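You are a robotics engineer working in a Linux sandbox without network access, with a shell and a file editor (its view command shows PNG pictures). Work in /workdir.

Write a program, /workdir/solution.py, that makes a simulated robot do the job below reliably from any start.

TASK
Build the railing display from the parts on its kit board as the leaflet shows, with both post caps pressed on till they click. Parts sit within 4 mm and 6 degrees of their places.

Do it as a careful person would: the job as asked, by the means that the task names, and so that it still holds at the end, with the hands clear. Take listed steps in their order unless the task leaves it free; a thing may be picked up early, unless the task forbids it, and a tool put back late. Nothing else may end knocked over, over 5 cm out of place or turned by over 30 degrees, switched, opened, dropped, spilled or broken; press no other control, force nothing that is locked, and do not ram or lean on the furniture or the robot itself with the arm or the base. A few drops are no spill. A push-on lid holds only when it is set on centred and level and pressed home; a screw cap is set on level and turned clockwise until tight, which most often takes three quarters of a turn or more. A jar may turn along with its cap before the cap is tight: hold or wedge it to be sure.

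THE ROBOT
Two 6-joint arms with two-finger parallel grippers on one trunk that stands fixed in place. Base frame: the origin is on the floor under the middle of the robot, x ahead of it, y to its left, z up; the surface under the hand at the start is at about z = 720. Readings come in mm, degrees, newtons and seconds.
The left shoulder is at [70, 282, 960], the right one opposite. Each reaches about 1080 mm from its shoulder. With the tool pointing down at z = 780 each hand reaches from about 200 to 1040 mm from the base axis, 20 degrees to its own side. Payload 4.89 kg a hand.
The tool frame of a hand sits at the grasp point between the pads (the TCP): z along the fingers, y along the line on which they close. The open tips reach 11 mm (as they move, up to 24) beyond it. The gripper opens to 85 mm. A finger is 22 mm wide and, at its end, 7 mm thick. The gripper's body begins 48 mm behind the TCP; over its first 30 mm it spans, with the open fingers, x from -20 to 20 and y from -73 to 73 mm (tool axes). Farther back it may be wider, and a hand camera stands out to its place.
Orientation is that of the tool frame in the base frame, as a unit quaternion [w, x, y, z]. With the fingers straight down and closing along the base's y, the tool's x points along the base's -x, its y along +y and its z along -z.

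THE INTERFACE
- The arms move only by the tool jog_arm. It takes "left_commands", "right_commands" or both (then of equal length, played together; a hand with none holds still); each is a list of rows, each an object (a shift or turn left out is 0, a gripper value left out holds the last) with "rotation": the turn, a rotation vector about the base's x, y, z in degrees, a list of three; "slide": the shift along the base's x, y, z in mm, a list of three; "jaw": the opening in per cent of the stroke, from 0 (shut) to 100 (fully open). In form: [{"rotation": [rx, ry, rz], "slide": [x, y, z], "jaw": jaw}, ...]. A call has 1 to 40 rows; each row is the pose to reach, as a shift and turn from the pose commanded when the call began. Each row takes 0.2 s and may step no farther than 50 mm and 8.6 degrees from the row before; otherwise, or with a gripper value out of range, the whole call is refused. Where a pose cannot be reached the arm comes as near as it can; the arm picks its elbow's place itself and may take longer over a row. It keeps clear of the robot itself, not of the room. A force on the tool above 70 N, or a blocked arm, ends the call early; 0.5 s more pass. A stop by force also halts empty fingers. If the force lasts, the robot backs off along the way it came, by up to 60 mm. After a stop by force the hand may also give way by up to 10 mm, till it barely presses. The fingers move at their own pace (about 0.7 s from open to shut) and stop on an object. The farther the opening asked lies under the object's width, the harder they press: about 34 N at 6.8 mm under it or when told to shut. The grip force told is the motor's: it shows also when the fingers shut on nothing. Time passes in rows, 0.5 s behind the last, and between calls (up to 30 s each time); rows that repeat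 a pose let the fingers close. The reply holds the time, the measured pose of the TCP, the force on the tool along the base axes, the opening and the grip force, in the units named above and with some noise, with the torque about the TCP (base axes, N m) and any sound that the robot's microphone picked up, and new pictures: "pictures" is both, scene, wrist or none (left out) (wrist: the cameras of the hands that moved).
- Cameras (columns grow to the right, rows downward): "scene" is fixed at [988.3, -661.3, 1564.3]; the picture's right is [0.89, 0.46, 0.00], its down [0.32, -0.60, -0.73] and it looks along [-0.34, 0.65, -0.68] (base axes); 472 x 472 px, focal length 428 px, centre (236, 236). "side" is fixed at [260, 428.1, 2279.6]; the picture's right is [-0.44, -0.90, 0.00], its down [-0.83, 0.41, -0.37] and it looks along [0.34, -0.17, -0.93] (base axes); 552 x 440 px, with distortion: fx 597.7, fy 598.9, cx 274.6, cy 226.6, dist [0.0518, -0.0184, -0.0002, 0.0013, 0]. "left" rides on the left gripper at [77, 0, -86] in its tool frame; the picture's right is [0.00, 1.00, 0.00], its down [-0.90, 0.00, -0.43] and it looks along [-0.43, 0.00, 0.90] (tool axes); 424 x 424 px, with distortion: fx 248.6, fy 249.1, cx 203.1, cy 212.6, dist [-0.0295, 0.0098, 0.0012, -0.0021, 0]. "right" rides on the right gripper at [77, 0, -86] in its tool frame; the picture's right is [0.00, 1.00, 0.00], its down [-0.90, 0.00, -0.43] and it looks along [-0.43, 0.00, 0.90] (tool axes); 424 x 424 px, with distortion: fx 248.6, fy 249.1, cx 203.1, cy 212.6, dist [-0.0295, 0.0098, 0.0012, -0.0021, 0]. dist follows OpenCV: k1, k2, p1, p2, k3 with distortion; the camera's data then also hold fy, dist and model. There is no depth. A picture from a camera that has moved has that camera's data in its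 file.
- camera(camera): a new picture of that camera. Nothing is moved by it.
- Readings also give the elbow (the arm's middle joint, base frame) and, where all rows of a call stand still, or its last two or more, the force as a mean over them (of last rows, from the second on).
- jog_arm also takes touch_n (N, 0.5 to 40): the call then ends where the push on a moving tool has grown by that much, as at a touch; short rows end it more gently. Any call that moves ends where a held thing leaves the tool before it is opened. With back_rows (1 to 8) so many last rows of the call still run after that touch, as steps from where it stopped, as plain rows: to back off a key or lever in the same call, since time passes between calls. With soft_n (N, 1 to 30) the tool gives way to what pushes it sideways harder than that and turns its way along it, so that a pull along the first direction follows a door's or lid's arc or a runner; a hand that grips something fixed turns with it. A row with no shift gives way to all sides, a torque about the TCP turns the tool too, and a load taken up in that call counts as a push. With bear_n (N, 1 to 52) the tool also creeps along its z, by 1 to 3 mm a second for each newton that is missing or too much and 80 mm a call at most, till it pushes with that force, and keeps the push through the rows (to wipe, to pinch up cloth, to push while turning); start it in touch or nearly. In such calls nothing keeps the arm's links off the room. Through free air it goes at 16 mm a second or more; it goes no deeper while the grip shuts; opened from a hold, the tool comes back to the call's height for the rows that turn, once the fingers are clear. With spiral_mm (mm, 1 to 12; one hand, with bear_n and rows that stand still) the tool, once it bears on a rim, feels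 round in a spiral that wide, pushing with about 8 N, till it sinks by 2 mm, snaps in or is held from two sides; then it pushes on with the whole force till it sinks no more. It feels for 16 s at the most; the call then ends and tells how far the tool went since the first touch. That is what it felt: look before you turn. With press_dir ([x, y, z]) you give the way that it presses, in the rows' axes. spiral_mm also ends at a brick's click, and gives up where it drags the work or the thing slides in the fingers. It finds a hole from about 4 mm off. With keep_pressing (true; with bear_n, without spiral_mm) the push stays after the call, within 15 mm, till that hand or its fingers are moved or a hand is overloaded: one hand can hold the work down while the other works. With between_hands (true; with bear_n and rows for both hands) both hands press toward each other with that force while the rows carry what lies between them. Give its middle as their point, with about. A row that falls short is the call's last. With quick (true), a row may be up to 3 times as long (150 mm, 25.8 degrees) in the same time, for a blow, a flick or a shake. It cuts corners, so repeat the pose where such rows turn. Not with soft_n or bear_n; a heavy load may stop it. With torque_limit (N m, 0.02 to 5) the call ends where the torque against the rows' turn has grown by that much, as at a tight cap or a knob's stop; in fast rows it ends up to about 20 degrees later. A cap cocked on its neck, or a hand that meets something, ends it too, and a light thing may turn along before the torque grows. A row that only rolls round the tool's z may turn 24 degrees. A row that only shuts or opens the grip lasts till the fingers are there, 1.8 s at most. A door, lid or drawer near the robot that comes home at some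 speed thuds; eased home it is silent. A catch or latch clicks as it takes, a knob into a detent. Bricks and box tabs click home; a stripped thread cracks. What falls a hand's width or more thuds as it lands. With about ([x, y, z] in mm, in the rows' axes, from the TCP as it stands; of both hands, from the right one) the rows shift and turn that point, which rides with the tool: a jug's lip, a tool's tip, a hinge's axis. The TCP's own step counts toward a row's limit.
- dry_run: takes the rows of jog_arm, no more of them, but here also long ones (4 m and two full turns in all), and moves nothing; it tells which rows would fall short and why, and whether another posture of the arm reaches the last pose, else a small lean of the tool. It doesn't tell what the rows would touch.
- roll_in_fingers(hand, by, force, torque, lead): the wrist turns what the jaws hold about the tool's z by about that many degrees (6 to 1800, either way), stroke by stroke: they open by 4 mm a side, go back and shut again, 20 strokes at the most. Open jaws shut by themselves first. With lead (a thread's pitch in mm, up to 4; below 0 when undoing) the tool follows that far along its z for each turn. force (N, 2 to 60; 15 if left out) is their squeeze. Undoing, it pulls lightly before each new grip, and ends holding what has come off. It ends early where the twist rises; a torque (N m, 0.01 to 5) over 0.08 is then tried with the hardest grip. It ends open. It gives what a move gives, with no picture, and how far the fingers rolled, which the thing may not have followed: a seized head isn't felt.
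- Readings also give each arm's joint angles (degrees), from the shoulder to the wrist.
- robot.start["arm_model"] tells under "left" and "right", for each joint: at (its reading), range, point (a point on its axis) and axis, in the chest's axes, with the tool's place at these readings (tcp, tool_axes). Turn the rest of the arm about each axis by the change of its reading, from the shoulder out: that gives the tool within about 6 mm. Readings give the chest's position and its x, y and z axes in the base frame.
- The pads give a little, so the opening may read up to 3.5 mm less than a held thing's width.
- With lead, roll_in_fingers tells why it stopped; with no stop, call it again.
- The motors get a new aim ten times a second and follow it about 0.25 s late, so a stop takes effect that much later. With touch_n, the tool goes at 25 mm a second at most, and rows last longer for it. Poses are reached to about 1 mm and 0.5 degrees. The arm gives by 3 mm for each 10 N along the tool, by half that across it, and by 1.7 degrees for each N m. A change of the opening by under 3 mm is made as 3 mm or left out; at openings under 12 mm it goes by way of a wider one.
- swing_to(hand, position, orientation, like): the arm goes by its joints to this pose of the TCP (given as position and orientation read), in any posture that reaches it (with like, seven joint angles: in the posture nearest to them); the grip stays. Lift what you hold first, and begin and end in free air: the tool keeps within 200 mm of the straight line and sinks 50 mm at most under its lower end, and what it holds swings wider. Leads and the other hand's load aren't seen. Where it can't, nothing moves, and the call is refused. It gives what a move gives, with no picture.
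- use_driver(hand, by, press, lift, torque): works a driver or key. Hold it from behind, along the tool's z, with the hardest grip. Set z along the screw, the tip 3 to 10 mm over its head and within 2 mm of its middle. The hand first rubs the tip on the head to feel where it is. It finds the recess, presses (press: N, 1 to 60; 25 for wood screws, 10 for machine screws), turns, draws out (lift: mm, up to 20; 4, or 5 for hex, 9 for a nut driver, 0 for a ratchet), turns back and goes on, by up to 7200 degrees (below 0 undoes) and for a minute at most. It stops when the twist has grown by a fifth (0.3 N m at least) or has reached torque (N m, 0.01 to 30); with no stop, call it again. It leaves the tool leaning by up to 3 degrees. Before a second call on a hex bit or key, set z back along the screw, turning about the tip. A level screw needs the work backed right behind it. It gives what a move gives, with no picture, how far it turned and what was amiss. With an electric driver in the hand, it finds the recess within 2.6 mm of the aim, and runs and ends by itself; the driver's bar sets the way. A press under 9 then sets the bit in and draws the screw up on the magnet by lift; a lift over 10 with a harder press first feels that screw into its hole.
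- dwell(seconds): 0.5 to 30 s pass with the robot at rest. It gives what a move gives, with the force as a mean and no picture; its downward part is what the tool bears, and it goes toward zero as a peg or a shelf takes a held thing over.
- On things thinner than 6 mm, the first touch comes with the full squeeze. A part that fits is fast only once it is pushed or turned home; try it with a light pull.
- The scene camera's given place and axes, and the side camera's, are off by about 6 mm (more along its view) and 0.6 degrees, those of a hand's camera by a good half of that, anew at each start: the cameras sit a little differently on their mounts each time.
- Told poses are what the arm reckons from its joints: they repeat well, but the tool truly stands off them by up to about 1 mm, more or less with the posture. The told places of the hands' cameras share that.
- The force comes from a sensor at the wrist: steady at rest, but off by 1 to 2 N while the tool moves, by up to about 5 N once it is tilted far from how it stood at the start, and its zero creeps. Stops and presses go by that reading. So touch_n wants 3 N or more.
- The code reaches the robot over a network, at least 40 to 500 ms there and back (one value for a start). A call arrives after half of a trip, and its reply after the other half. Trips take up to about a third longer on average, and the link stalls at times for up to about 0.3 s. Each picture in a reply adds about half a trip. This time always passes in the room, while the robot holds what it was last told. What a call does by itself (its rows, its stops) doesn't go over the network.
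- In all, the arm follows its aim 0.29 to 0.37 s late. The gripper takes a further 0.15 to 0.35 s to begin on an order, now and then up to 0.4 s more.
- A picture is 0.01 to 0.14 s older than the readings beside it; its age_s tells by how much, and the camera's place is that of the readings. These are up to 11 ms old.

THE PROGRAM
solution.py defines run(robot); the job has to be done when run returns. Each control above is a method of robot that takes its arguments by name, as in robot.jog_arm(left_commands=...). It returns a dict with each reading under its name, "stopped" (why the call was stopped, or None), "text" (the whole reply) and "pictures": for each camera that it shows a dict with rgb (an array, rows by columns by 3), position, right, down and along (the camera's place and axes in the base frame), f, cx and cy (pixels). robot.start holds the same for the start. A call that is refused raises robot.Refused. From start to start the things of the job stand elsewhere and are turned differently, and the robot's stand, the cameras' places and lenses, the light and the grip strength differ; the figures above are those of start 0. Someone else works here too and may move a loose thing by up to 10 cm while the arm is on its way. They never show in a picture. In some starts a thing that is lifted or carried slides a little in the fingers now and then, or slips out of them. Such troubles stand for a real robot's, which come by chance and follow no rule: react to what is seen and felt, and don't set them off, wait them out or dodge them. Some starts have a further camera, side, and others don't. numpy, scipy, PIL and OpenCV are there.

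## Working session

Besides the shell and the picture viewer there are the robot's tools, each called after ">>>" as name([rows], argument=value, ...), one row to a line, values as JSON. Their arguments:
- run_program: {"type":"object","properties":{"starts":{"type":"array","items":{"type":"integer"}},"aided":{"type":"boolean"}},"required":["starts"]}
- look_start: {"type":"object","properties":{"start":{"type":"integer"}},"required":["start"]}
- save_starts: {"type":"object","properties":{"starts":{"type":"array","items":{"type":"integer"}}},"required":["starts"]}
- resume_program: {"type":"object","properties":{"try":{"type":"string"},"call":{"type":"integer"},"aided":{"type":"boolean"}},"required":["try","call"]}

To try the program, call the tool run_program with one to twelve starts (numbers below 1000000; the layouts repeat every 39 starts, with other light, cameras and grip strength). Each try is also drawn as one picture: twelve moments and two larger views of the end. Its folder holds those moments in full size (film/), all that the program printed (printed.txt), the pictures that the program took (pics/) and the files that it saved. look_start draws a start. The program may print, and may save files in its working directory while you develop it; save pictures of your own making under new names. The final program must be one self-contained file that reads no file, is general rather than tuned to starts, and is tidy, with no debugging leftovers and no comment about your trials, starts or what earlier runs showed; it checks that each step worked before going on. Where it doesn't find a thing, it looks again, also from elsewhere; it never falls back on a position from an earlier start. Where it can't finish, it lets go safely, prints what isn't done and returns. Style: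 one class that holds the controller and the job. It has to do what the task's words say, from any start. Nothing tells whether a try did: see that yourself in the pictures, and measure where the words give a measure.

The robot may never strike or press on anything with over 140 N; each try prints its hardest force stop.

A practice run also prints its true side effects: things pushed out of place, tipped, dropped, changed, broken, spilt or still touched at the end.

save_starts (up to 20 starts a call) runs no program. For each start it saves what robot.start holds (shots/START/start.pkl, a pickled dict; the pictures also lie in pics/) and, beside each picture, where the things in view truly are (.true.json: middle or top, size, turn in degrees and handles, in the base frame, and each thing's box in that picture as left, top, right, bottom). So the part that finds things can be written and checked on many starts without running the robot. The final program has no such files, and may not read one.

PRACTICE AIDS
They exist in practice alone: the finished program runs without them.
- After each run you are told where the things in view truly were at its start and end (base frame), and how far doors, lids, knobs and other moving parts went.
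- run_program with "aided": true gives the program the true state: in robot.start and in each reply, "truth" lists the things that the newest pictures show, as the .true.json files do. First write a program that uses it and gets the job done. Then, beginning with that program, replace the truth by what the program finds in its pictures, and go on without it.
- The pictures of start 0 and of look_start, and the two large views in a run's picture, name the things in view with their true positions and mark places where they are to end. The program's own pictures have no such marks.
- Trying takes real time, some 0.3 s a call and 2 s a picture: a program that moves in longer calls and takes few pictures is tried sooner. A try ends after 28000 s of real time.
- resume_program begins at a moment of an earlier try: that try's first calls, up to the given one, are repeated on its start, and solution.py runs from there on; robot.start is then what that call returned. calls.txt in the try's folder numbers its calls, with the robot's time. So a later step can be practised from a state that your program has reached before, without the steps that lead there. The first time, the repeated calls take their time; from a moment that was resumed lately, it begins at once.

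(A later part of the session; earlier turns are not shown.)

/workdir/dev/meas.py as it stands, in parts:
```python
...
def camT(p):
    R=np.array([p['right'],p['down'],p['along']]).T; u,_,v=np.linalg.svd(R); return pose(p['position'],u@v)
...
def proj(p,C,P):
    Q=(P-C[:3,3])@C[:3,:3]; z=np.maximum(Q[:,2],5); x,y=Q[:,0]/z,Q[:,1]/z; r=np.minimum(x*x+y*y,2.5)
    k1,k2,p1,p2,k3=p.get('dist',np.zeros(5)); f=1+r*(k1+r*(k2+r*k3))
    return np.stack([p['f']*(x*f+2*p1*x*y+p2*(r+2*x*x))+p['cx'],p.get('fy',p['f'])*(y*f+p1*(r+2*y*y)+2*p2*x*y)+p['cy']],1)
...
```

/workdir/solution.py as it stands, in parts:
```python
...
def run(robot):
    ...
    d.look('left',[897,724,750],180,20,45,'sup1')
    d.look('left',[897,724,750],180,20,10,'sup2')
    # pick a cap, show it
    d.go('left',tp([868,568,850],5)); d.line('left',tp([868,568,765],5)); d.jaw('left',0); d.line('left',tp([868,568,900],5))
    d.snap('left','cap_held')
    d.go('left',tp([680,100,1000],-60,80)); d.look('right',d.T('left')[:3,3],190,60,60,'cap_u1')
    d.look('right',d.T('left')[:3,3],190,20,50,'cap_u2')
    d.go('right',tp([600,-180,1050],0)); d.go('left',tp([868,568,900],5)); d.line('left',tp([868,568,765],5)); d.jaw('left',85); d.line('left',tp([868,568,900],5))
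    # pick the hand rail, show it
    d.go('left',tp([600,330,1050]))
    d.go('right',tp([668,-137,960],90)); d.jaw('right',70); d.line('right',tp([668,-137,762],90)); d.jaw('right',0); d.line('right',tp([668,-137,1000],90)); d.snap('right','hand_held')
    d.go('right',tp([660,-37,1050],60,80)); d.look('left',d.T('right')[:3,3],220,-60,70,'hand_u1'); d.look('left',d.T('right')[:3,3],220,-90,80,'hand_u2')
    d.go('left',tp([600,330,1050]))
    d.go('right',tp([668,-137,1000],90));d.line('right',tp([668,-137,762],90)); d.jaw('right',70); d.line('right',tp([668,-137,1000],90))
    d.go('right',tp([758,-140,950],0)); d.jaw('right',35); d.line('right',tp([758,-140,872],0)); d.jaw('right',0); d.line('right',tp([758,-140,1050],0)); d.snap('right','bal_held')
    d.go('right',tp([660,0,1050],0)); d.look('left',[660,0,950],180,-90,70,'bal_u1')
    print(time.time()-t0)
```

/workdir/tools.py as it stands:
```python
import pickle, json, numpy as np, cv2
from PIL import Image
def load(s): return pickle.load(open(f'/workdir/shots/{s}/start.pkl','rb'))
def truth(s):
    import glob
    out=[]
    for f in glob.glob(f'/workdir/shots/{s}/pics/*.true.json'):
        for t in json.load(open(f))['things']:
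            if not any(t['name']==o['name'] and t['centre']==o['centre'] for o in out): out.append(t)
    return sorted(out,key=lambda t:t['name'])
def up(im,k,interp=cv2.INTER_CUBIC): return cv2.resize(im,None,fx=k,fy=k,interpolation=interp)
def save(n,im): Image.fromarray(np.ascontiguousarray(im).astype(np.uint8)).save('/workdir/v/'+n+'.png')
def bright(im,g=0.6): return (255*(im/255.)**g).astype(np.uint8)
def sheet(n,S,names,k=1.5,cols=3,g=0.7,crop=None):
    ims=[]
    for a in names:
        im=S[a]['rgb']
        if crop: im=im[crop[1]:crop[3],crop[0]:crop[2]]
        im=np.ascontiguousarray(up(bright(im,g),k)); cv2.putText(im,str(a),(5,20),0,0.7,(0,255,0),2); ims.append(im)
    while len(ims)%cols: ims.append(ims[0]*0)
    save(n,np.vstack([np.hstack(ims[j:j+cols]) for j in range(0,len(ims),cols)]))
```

View /workdir/v/room.png

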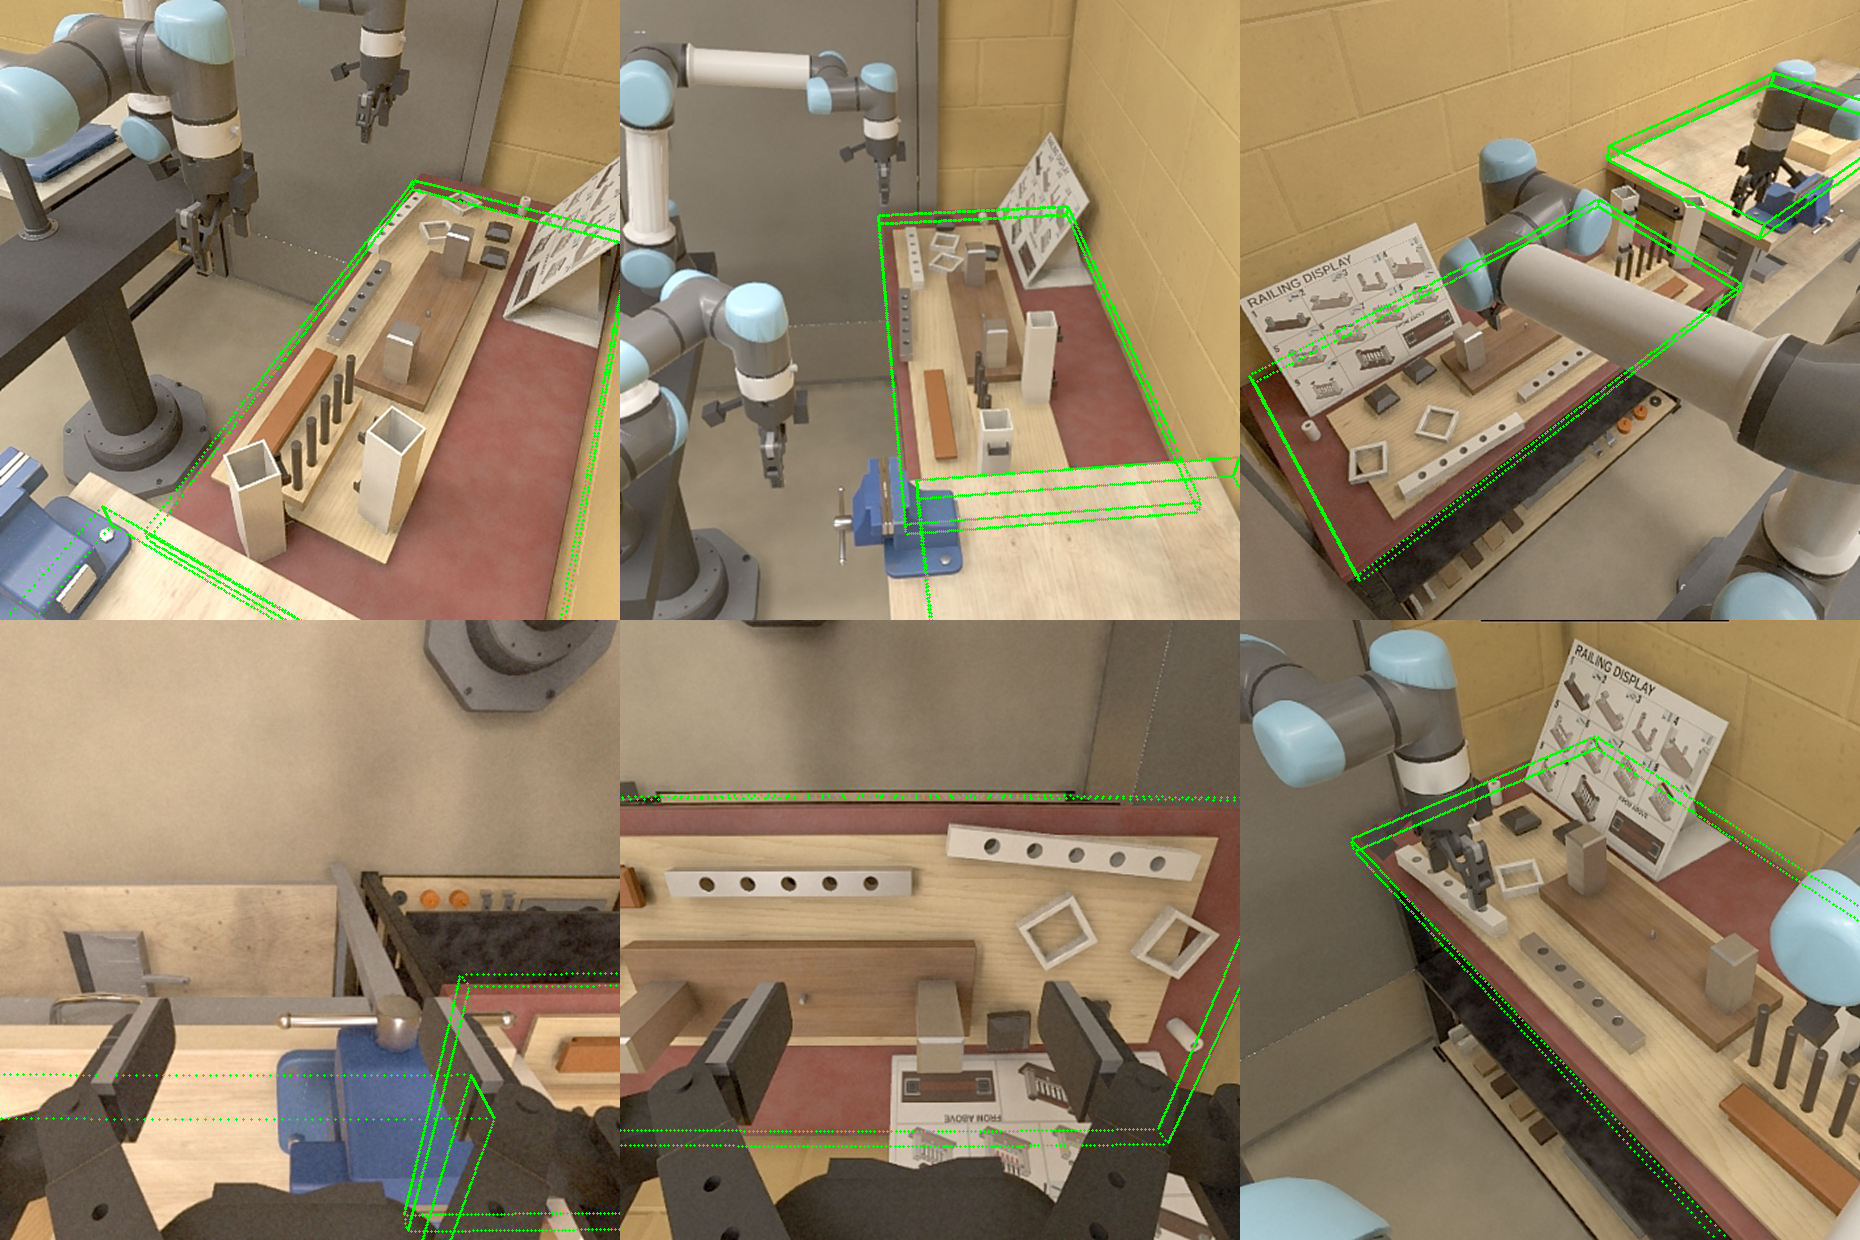

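```bash
mkdir -p /workdir/src && cd /workdir/src && cat > a_geometry.py <<'EOF'
"""Builds the railing display from the parts on its kit board.

The hand cameras are calibrated on the kit itself and every part is found by fitting the
edges of its model to the pictures.  A planner picks the hand, the grasp and, where one
hand can't do it alone, a hand-over or a place to set the part down.  Each part is measured
again in the fingers, lowered by touch and then checked in a new picture.

Lengths are in mm and angles in degrees.  A pose is a 4 x 4 matrix.  "Site" axes have their
origin under the middle of the display's base, x away from the robot and y along the base.
"""
from itertools import product
from types import SimpleNamespace as Record

import cv2
import numpy as np
from scipy.spatial.transform import Rotation

# ---------------------------------------------------------------------------- poses

DOWN = np.diag([-1.0, 1.0, -1.0])
UP = np.array([0.0, 0.0, 1.0])
norm = np.linalg.norm


def rot(axis, degrees):
    """Rotation matrices about the x, y or z axis."""
    angle = np.radians(np.asarray(degrees, float))
    i = "xyz".index(axis)
    j, k = (i + 1) % 3, (i + 2) % 3
    turn = np.zeros(angle.shape + (3, 3))
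    turn[..., i, i] = 1
    turn[..., j, j] = turn[..., k, k] = np.cos(angle)
    turn[..., k, j] = np.sin(angle)
    turn[..., j, k] = -np.sin(angle)
    return turn


def pose(place=(0, 0, 0), turn=np.eye(3)):
    place, turn = np.asarray(place, float), np.asarray(turn, float)
    frame = np.zeros(np.broadcast_shapes(place.shape[:-1], turn.shape[:-2]) + (4, 4))
    frame[..., :3, :3], frame[..., :3, 3], frame[..., 3, 3] = turn, place, 1
    return frame


def inverse(frame):
    back = np.swapaxes(frame[..., :3, :3], -1, -2)
    return pose(-(back @ frame[..., :3, 3:])[..., 0], back)


def apply(frame, points):
    return np.asarray(points, float) @ frame[:3, :3].T + frame[:3, 3]


def unit(vectors):
    return vectors / (norm(vectors, axis=-1, keepdims=True) + 1e-12)


def nudge(frame, twist, pivot):
    """The pose after a turn about the pivot (twist[3:]) and a shift (twist[:3])."""
    turn = Rotation.from_rotvec(twist[3:], degrees=True).as_matrix()
    return pose(pivot - turn @ pivot + twist[:3], turn) @ frame


def twist_between(start, end, point=(0, 0, 0)):
    """How a point that rides on a pose shifts, and how the pose turns, from start to end."""
    turn = Rotation.from_matrix(end[:3, :3] @ start[:3, :3].T).as_rotvec(degrees=True)
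    return np.r_[apply(end, point) - apply(start, point), turn]


def straight(start, end, step):
    """Poses on the straight way to the end, at most step mm and 6 degrees apart."""
    twist = twist_between(start, end)
    count = int(max(norm(twist[:3]) / step, norm(twist[3:]) / 6)) + 1
    return np.array([nudge(start, twist * (i + 1) / count, start[:3, 3]) for i in range(count)])


def angle_between(a, b):
    return np.degrees(np.arccos(np.clip(np.sum(unit(a) * unit(b), -1), -1, 1)))


# ---------------------------------------------------------------------------- solids
# A solid is a box with rounded edges, kept as one row of 16 numbers:
# its axes (9), its middle (3), its half sizes (3) and the radius that is added all round.


def solid(middle, half, turn=np.eye(3), radius=0.0):
    middle, turn = np.asarray(middle, float), np.asarray(turn, float)
    row = np.zeros(np.broadcast_shapes(middle.shape[:-1], turn.shape[:-2]) + (16,))
    row[..., :9] = turn.reshape(turn.shape[:-2] + (9,))
    row[..., 9:12], row[..., 12:15], row[..., 15] = middle, half, radius
    return row


def block(low, high):
    return solid(np.add(low, high) / 2, np.abs(np.subtract(high, low)) / 2)


def capsule(start, end, radius):
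    axis = unit(end - start)
    side = unit(np.cross(axis, [0.31, 0.53, 0.79]))
    half = norm(end - start, axis=-1, keepdims=True) / 2 * UP
    return solid((start + end) / 2, half, np.stack([side, np.cross(axis, side), axis], -1), radius)


def unpack(solids):
    axes = solids[..., :9].reshape(solids.shape[:-1] + (3, 3))
    return axes, solids[..., 9:12], solids[..., 12:15], solids[..., 15]


def placed(frames, solids):
    """The solids moved to one pose, or to each of many."""
    axes, middle, half, radius = unpack(solids)
    turn = frames[..., None, :3, :3]
    middle = (turn @ middle[..., None])[..., 0] + frames[..., None, :3, 3]
    return solid(middle, half, turn @ axes, radius)


def separation(first, second):
    """Gaps between pairs of solids along their best separating axis; negative on overlap."""
    axes_a, middle_a, a, radius_a = unpack(first)
    axes_b, middle_b, b, radius_b = unpack(second)
    turn = np.swapaxes(axes_a, 1, 2) @ axes_b
    size = np.abs(turn)
    shift = np.einsum("nij,ni->nj", axes_a, middle_b - middle_a)
    faces_a = np.abs(shift) - a - np.einsum("nij,nj->ni", size, b)
    faces_b = np.abs(np.einsum("nij,ni->nj", turn, shift)) - b - np.einsum("nij,ni->nj", size, a)
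    i, j = [1, 2, 0], [2, 0, 1]
    across = (np.abs(shift[:, j, None] * turn[:, i] - shift[:, i, None] * turn[:, j])
              - a[:, i, None] * size[:, j] - a[:, j, None] * size[:, i]
              - b[:, None, i] * size[:, :, j] - b[:, None, j] * size[:, :, i])
    length = np.sqrt(np.maximum(1 - turn ** 2, 1e-9))
    edges = np.where(length > 0.03, across / length, -np.inf).max((1, 2))
    return np.maximum(np.maximum(faces_a.max(1), faces_b.max(1)), edges) - radius_a - radius_b


def bounds(solids):
    axes, middle, half, radius = unpack(solids)
    reach = (np.abs(axes) @ half[..., None])[..., 0] + radius[..., None]
    return middle - reach, middle + reach


def gaps(bodies, obstacles, limit=40.0):
    """For poses x solids: how far each solid is from the nearest obstacle, up to the limit."""
    flat = bodies.reshape(-1, 16)
    result = np.full(len(flat), limit)
    if len(flat) and len(obstacles):
        (low, high), (their_low, their_high) = bounds(flat), bounds(obstacles)
        near = np.ones((len(flat), len(obstacles)), bool)
        for k in range(3):
            near &= low[:, None, k] < their_high[:, k] + limit
            near &= high[:, None, k] > their_low[:, k] - limit
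        rows, columns = np.nonzero(near)
        for start in range(0, len(rows), 20000):
            i, j = rows[start:start + 20000], columns[start:start + 20000]
            np.minimum.at(result, i, separation(flat[i], obstacles[j]))
    return result.reshape(bodies.shape[:-1])


def hidden(points, eye, solids, inset=0.3):
    """Which points have a solid between them and the eye."""
    if not len(points):
        return np.zeros(0, bool)
    axes, middle, half, radius = unpack(solids)
    half = half + 0.9 * radius[:, None] - inset
    centre = points.mean(0)
    sight = capsule(eye, centre, norm(points - centre, axis=1).max())
    near = separation(np.broadcast_to(sight, solids.shape), solid(middle, half, axes)) < 0
    axes, middle, half = axes[near], middle[near], half[near, None]
    start = (points - middle[:, None]) @ axes
    way = (eye - points) @ axes + 1e-9
    first, second = (-half - start) / way, (half - start) / way
    enter = np.maximum(np.minimum(first, second).max(2), 0)
    leave = np.minimum(np.maximum(first, second).min(2), 0.95)
    return (enter < leave).any(0)


# ---------------------------------------------------------------------------- the robot

HANDS = ("left", "right")
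OTHER = {"left": "right", "right": "left"}
MIRROR = {"left": np.diag([1.0, -1.0, 1.0, 1.0]), "right": np.eye(4)}
SHOULDER = np.array([60.0, -420.0, 960.0])
UPPER_ARM, FOREARM, SIDE_STEP, WRIST, TOOL = 425.0, 392.0, 134.0, 100.0, 242.0
JOINT_LOW = np.array([-120.0, -50.0, 16.0, -55.0, 22.0, -170.0])
JOINT_HIGH = np.array([120.0, 100.0, 150.0, 260.0, 158.0, 170.0])
CAMERA_PLACE, CAMERA_SLANT = np.array([77.0, 0.0, -86.0]), 25.5
STROKE = 85.0


def arm_points(joints):
    """Shoulder, elbow, three wrist points and the tool's turn for the right arm's joints."""
    swing, lift, elbow, nod, tilt, roll = np.moveaxis(np.asarray(joints, float), -1, 0)
    plane, pitch = rot("z", swing), lift + elbow - nod
    shoulder = SHOULDER + 0 * plane[..., 0]
    middle = shoulder + UPPER_ARM * (plane @ rot("y", lift))[..., 2]
    first = middle + FOREARM * (plane @ rot("y", lift + elbow))[..., 2]
    second = first + SIDE_STEP * plane[..., 1]
    wrist = plane @ rot("y", pitch)
    turn = wrist @ rot("x", 90 - tilt) @ DOWN @ rot("z", roll)
    return shoulder, middle, first, second, second + WRIST * wrist[..., 0], turn


def tool_pose(hand, joints):
    *_, wrist, turn = arm_points(joints)
    return MIRROR[hand] @ pose(wrist + TOOL * turn[..., 2], turn) @ MIRROR[hand]


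def solve_arm(hand, tools):
    """Joint angles for tool poses, and by how many degrees they stay inside their limits."""
    tools = MIRROR[hand] @ tools @ MIRROR[hand]
    x, y, z = np.moveaxis(tools[..., :3, 3] - TOOL * tools[..., :3, 2] - SHOULDER, -1, 0)
    radius = np.maximum(np.hypot(x, y), SIDE_STEP)
    swing = np.arctan2(y, x) - np.arcsin(SIDE_STEP / radius)
    turn = rot("z", -np.degrees(swing)) @ tools[..., :3, :3] @ DOWN
    pitch = np.arctan2(turn[..., 0, 2], turn[..., 2, 2])
    tilt = np.arccos(np.clip(-turn[..., 1, 2], -1, 1))
    roll = -np.arctan2(turn[..., 1, 0], turn[..., 1, 1])
    out = np.sqrt(radius ** 2 - SIDE_STEP ** 2) - WRIST * np.cos(pitch)
    up = z + WRIST * np.sin(pitch)
    bend = (out ** 2 + up ** 2 - UPPER_ARM ** 2 - FOREARM ** 2) / (2 * UPPER_ARM * FOREARM)
    elbow = np.arccos(np.clip(bend, -1, 1))
    lift = np.arctan2(out, up) - np.arctan2(FOREARM * np.sin(elbow), UPPER_ARM + FOREARM * np.cos(elbow))
    joints = np.degrees(np.stack([swing, lift, elbow, lift + elbow - pitch, tilt, roll], -1))
    return joints, joint_room(joints)


def joint_room(joints):
    return np.minimum(joints - JOINT_LOW, JOINT_HIGH - joints).min(-1)


def fingertip(opening):
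    """How far the tips reach beyond the TCP: they swing forward as they close."""
    return np.sqrt(57.15 ** 2 - (opening / 2 - 5) ** 2) - 32.1


def gripper_solids(narrow, wide):
    """Two fingers that sweep between two openings, then their links, the palm and the camera."""
    tip, rear = fingertip(narrow), fingertip(wide)
    fingers, links = [], []
    for side in (1, -1):
        inner, outer = side * narrow / 2, side * wide / 2
        fingers.append(block((-11, inner, rear - 38), (11, outer + side * 13, tip)))
        for start, end, width, thickness in (
                ((side * 12.7, -76), (outer + side * 8, rear - 41), 19.5, 7),
                ((side * 61, -64 - wide / 4), (outer + side * 21, rear - 43), 14, 10)):
            along = np.r_[0, np.subtract(end, start)]
            links.append(solid(np.r_[0, np.add(start, end) / 2], (width, thickness, norm(along) / 2 + 4),
                               rot("x", -np.degrees(np.arctan2(along[1], along[2])))))
    body = [block((-19, -42, -102), (19, 42, -48)), block((-56, -20, -120), (-30, 20, -81)),
            solid((82.5, 0, -98), (14, 15, 13), rot("y", -CAMERA_SLANT)),
            solid((55, 0, -115), (20, 6, 5), rot("y", -CAMERA_SLANT)),
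            solid((0, 0, -200), (0, 0, 68), radius=41)]
    return np.array(fingers + links + body)


def link_solids(hand, joints):
    """Capsules round the wrist, the forearm and the upper arm."""
    shoulder, elbow, first, second, third, _ = (
        point * np.diag(MIRROR[hand])[:3] for point in arm_points(joints))
    side, ahead = unit(second - first), unit(third - second)
    return np.stack([capsule(second - 25 * ahead, third, 46), capsule(first - 25 * side, second, 50),
                     capsule(elbow, first, 52), capsule(shoulder + 138 * side, elbow + 138 * side, 68)], -2)
EOF
cat > b_parts.py <<'EOF'
from a_geometry import *  # BUILD


# ---------------------------------------------------------------------------- the kit


def ring(half_x, half_y, z, centre=(0, 0)):
    return np.array([(centre[0] + i * half_x, centre[1] + j * half_y, z)
                     for i, j in ((1, -1), (1, 1), (-1, 1), (-1, -1))], float)


def circle(radius, z, centre=(0, 0), count=20):
    return rot("z", np.arange(count) * 360 / count)[:, :, 0] * radius + (*centre, z)


def loft(rings, colour, spacing=6.0):
    """Sample points on the edges of a surface that is stretched over rings.

    The first and the last ring only close the surface.  Each sample holds its place, its
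    edge's direction, the ways across both faces that meet there, whether the edge shows
    only as an outline, and its colour.
    """
    samples = []
    count = len(rings[0])

    def edge(start, end, one, other, smooth):
        pieces = int(np.clip(round(norm(end - start) / spacing), 1, 24))
        for share in (np.arange(pieces) + 0.5) / pieces:
            samples.append(np.r_[start + share * (end - start), unit(end - start), one, other, smooth, colour])

    for k, i in product(range(1, len(rings) - 1), range(count)):
        here, above, below, j = rings[k], rings[k + 1], rings[k - 1], (i + 1) % count
        middle = here[i] + here[j]
        edge(here[i], here[j], (above[i] + above[j] - middle) / 2, (below[i] + below[j] - middle) / 2, False)
        if k < len(rings) - 2 and abs(above[i, 2] - here[i, 2]) > 3:
            edge(above[i], here[i], here[j] - here[i], here[i - 1] - here[i], count > 4)
    return np.array(samples)


def stack(levels, colour, centre=(0, 0), outline=ring, spacing=6.0):
    """The edges of a closed body from its cross sections (half sizes, then height)."""
    rings = [outline(*level, centre) for level in levels]
    lid = [np.roll(rings[k], len(rings[k]) // 2, 0) for k in (0, -1)]
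    return loft([lid[0], *rings, lid[1]], colour, spacing)


def tube(outer, inner, height, colour):
    rings = [ring(inner, inner, 0), ring(outer, outer, 0), ring(outer, outer, height), ring(inner, inner, height)]
    walls = [placed(pose(turn=rot("z", turn)), block((inner, -outer, 0), (outer, outer, height))[None])[0]
             for turn in (0, 90, 180, 270)]
    return loft(rings + rings[:2], colour), walls


def hole(radius, wall, z, depth, colour, centre=(0, 0)):
    return loft([circle(radius + wall, z, centre), circle(radius, z, centre), circle(radius, z - depth, centre)], colour)


def turns(count, flip_height=None):
    """Poses that map a body onto itself: turns about z and, if given a height, end over end."""
    spins = pose(turn=rot("z", np.arange(count) * 360 / count))
    if flip_height is None:
        return spins
    return np.concatenate([spins, spins @ pose((0, 0, flip_height), rot("x", 180))])


def shape(name, colour, size, edges, solids, symmetry, shade=None, **more):
    """A model.  Its origin is under its middle; shade stands in for solids in sight tests."""
    edges = np.concatenate(edges)
    return Record(name=name, colour=colour, size=np.array(size, float), middle=np.array([0, 0, size[2] / 2]),
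                  points=edges[:, :3], tangents=edges[:, 3:6], across=edges[:, 6:12].reshape(-1, 2, 3),
                  smooth=edges[:, 12] > 0, colours=edges[:, 13].astype(int), solids=np.array(solids),
                  shade=np.array(solids if shade is None else shade), symmetry=symmetry, **more)


WHITE, BLACK, CEDAR, SILVER, WALNUT, PINE = range(6)
PLATE, POST_TOP, POST_Y, HOLE_PITCH = 28.0, 138.0, 170.0, 47.0
BOARD_THICKNESS, BOARD_MIDDLE, BOARD_HALF = 11.0, np.array([-45.0, 0.0]), np.array([155.0, 500.0])
RACK_MIDDLE = np.array([-55.0, -370.0])
HOLES = HOLE_PITCH * np.arange(-2, 3)


def base_shape():
    edges = [stack([(70, 220, 0), (70, 220, PLATE)], WALNUT),
             stack([(4.9, PLATE), (4.9, PLATE + 10), (2.8, PLATE + 14)], SILVER, outline=circle)[::2]]
    solids = [block((-70, -220, 0), (70, 220, PLATE)), block((-4, -4, PLATE), (4, 4, PLATE + 14))]
    shade = solids[:1]
    for y in (POST_Y, -POST_Y):
        edges.append(stack([(24.3, 24.3, PLATE), (24.3, 24.3, POST_TOP - 4), (20.3, 20.3, POST_TOP)], SILVER, (0, y)))
        solids.append(block((-24.3, y - 24.3, PLATE), (24.3, y + 24.3, POST_TOP)))
        shade.append(block((-24.3, y - 24.3, PLATE), (24.3, y + 24.3, POST_TOP - 4)))
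    board = stack([(*BOARD_HALF, -BOARD_THICKNESS), (*BOARD_HALF, 0)], PINE, BOARD_MIDDLE)
    fixed = [block((*BOARD_MIDDLE - BOARD_HALF, -BOARD_THICKNESS), (*BOARD_MIDDLE + BOARD_HALF, 0)),
             block((*RACK_MIDDLE - (19, 118), 0), (*RACK_MIDDLE + (19, 118), 30))]
    return shape("base", WALNUT, (140, 440, PLATE), edges + [board], solids + fixed, turns(1), shade + fixed)


def collar_shape():
    edges, walls = tube(37, 29.7, 18, WHITE)
    return shape("collar", WHITE, (74, 74, 18), [edges], walls, turns(4))


def sleeve_shape():
    edges, walls = tube(28, 25, 220, WHITE)
    edges, brackets = [edges], []
    for z in (41, 171):
        for y, half, height in ((0, 15.8, 4), (17.8, 2, 18), (-17.8, 2, 18)):
            edges.append(stack([(9, half, z), (9, half, z + height)], BLACK, (37, y), spacing=4))
            brackets.append(block((28, y - half, z), (46, y + half, z + height)))
    return shape("sleeve", WHITE, (56, 56, 220), edges, walls + brackets, turns(1))


def support_shape():
    rings = [circle(5.5, 0), circle(12, 0), circle(12, 45), circle(5.5, 45)]
    edges = loft(rings + rings[:2], WHITE, 4)
    edges = edges[(edges[:, 12] == 0) | (norm(edges[:, :2], axis=1) > 6)]
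    return shape("support", WHITE, (24, 24, 45), [edges], [block((-11, -11, 0), (11, 11, 45))],
                 turns(24, 45), [block((-8, -8, 0), (8, 8, 45))])


def rail_shape(name, colour, height, through):
    edges = [stack([(140.5, 15, 0), (140.5, 15, height)], colour)]
    holes = np.concatenate([hole(8.6, 6, height, 20, colour, (x, 0)) for x in HOLES])
    edges.append(holes)
    if through:
        under = holes.copy()
        under[:, :12] *= np.tile([1, -1, -1], 4)
        under[:, 2] += height
        edges.append(under)
    return shape(name, colour, (281, 30, height), edges, [block((-140.5, -15, 0), (140.5, 15, height))], turns(2))


def baluster_shape():
    edges = stack([(7.2, 0), (8, 1), (8, 145), (7.2, 146)], BLACK, outline=circle)
    edges = edges[(edges[:, 12] > 0) | (np.abs(edges[:, 2] - 73) > 72.5)]
    return shape("baluster", BLACK, (16, 16, 146), [edges], [block((-7.5, -7.5, 0), (7.5, 7.5, 146))],
                 turns(24, 146), [block((-5, -5, 0), (5, 5, 146))])


def hand_rail_shape():
    edges = [stack([(140.5, 24, 12), (140.5, 24, 25), (139.5, 23, 26)], CEDAR)]
    solids = [block((-140.5, -24, 12), (140.5, 24, 26))]
    for y in (19.9, -19.9):
        flange = stack([(119, 4.1, 0), (119, 4.1, 12)], CEDAR, (0, y))
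        edges.append(flange[flange[:, 2] < 11.9])
        solids.append(block((-119, y - 4.1, 0), (119, y + 4.1, 12)))
    slab = edges[0]
    edges[0] = slab[(slab[:, 2] > 25.5) | ((slab[:, 2] < 24.5) & (np.abs(slab[:, 0]) > 119))]
    return shape("hand rail", CEDAR, (281, 48, 26), edges, solids, turns(2))


def cap_shape():
    edges = stack([(21, 21, 0), (24.4, 24.4, 4), (24.4, 24.4, 10), (30, 30, 10), (30, 30, 20.5), (16, 16, 34)],
                  BLACK, spacing=5)
    core = [block((-30, -30, 10), (30, 30, 20.5)), block((-24.4, -24.4, 4), (24.4, 24.4, 10))]
    return shape("cap", BLACK, (60, 60, 34), [edges], core + [block((-22, -22, 0), (22, 22, 34))], turns(4),
                 core + [block((-16, -16, 0), (16, 16, 34))])


def pad_shape(opening):
    """The two finger pads in the tool's frame, which tie a hand's camera to its fingers."""
    tip = fingertip(opening)
    edges = [stack([(11, 3.3, tip - 37.5), (11, 3.3, tip)], BLACK, (0, side * (opening / 2 + 3.3)), spacing=2.5)
             for side in (1, -1)]
    return shape("pads", BLACK, (22, opening, 0), edges, gripper_solids(opening, opening)[:2], turns(1))


BASE, COLLAR, SLEEVE, SUPPORT = base_shape(), collar_shape(), sleeve_shape(), support_shape()
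BOTTOM_RAIL, GUIDE_RAIL = rail_shape("bottom rail", WHITE, 30, False), rail_shape("guide rail", SILVER, 22, True)
BALUSTER, HAND_RAIL, CAP = baluster_shape(), hand_rail_shape(), cap_shape()
EOF
cat > /workdir/dev/colstat.py <<'EOF'
import sys; sys.path[:0]=['/workdir','/workdir/src','/workdir/dev']
from meas import camT,proj
from tools import *
from b_parts import *
NM={'black post cap':CAP,'bracketed post sleeve':SLEEVE,'cedar hand rail':HAND_RAIL,'silver guide rail':GUIDE_RAIL,'white bottom rail':BOTTOM_RAIL,'white rail support':SUPPORT,'white trim collar':COLLAR,'black baluster':BALUSTER}
def tpose(t):
    s=NM[t['name']]; R=rot('z',t['yaw']); p=np.array([*t['centre'][:2],t['foot_top_z'][0]])
    if s is SLEEVE: p=p-R[:,0]*9
    return s,pose(p,R)
def site(T):
    b=[t for t in T if 'baluster' in t['name']]; return pose((b[0]['centre'][0]+55,max(t['centre'][1] for t in b)+276,731))
if __name__=='__main__':
  rng=np.random.default_rng(0); out={}
  for i in range(40):
    s=load(i); T=truth(i); S=site(T)
    for cam in HANDS:
        p=s['pictures'][cam]; C=camT(p); im=cv2.GaussianBlur(p['rgb'].astype(np.float32),(0,0),.8)
        def samp(P):
            uv=proj(p,C,P); ok=(uv>5).all(1)&(uv[:,0]<418)&(uv[:,1]<243); uv=np.round(uv[ok]).astype(int); return im[uv[:,1],uv[:,0]]
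        g=lambda lo,hi: rng.uniform(lo,hi,(200,3))
        d={'pine':samp(apply(S,g((-195,-480,0),(-90,480,0)))),'table':samp(apply(S,g((-225,-500,-11),(-208,500,-11)))),'walnut':samp(apply(S,g((-60,-130,28),(-20,130,28)))),'floor':samp(apply(S,g((-500,-300,-100),(-330,300,-100))))}
        for t in T:
            if t['name'] not in NM or t['tilt']: continue
            sh,P=tpose(t)
            if sh in(BOTTOM_RAIL,GUIDE_RAIL,HAND_RAIL): d[sh.name]=samp(apply(P,g((-135,-8,sh.size[2]),(135,8,sh.size[2]))))
            if sh is SLEEVE: d['sleeve']=samp(apply(P,g((-15,-15,70),(15,15,150))))
            if sh is BALUSTER: d['bal']=samp(apply(P,g((0,0,50),(0,0,140))))
            if sh is CAP: d['cap']=samp(apply(P,g((-15,-15,25),(15,15,25))))
        for k,v in d.items():
            if len(v)>30: out.setdefault(k,{})[i,cam]=np.median(v,0)
  np.set_printoptions(precision=2,suppress=True)
  F=lambda v: np.stack([np.log(v[...,1]),np.log(v[...,0]/v[...,1]),np.log(v[...,1]/v[...,2])],-1)
  for k,v in out.items():
    a=F(np.array(list(v.values()))); r=np.array([F(v[j])-F(out['pine'][j]) for j in v if j in out['pine']])
    print('%-12s n%3d'%(k,len(a)),'abs',np.percentile(a,3,0),np.percentile(a,97,0),' rel pine',np.percentile(r,3,0),np.median(r,0),np.percentile(r,97,0))
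EOF
cd /workdir/dev && python3 colstat.py
```

```text
pine         n 78 abs [4.47 0.14 0.29] [5.09 0.35 0.49]  rel pine [0. 0. 0.] [0. 0. 0.] [0. 0. 0.]
table        n 79 abs [3.68 0.57 0.13] [4.23 0.73 0.35]  rel pine [-1.07  0.3  -0.25] [-0.93  0.42 -0.21] [-0.55  0.51 -0.04]
walnut       n 32 abs [4.09 0.3  0.4 ] [4.46 0.45 0.57]  rel pine [-0.69  0.06  0.01] [-0.6   0.18  0.06] [-0.23  0.24  0.13]
floor        n 65 abs [4.22 0.11 0.24] [4.87 0.24 0.37]  rel pine [-0.54 -0.19 -0.14] [-0.4  -0.05 -0.1 ] [-0.12 -0.01 -0.02]
guide rail   n 63 abs [4.26 0.02 0.06] [5.3  0.24 0.32]  rel pine [-0.44 -0.18 -0.36] [-0.06 -0.08 -0.2 ] [ 0.36 -0.   -0.05]
bottom rail  n 36 abs [4.84 0.06 0.13] [5.36 0.16 0.24]  rel pine [ 0.05 -0.12 -0.26] [ 0.16 -0.1  -0.22] [ 0.28 -0.05 -0.13]
bal          n 15 abs [3.13 0.29 0.41] [3.7  0.4  0.67]  rel pine [-1.4  -0.   -0.11] [-1.22  0.09  0.1 ] [-0.99  0.15  0.21]
sleeve       n  2 abs [4.69 0.08 0.13] [5.12 0.18 0.26]  rel pine [ 0.06 -0.11 -0.23] [ 0.14 -0.1  -0.19] [ 0.23 -0.08 -0.15]
hand rail    n 40 abs [3.9  0.59 0.55] [4.57 0.69 0.83]  rel pine [-0.74  0.28  0.13] [-0.56  0.41  0.31] [-0.28  0.47  0.41]
cap          n  2 abs [3.26 0.24 0.35] [3.34 0.35 0.48]  rel pine [-1.57  0.03 -0.07] [-1.53  0.08 -0.02] [-1.49  0.14  0.03]
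```

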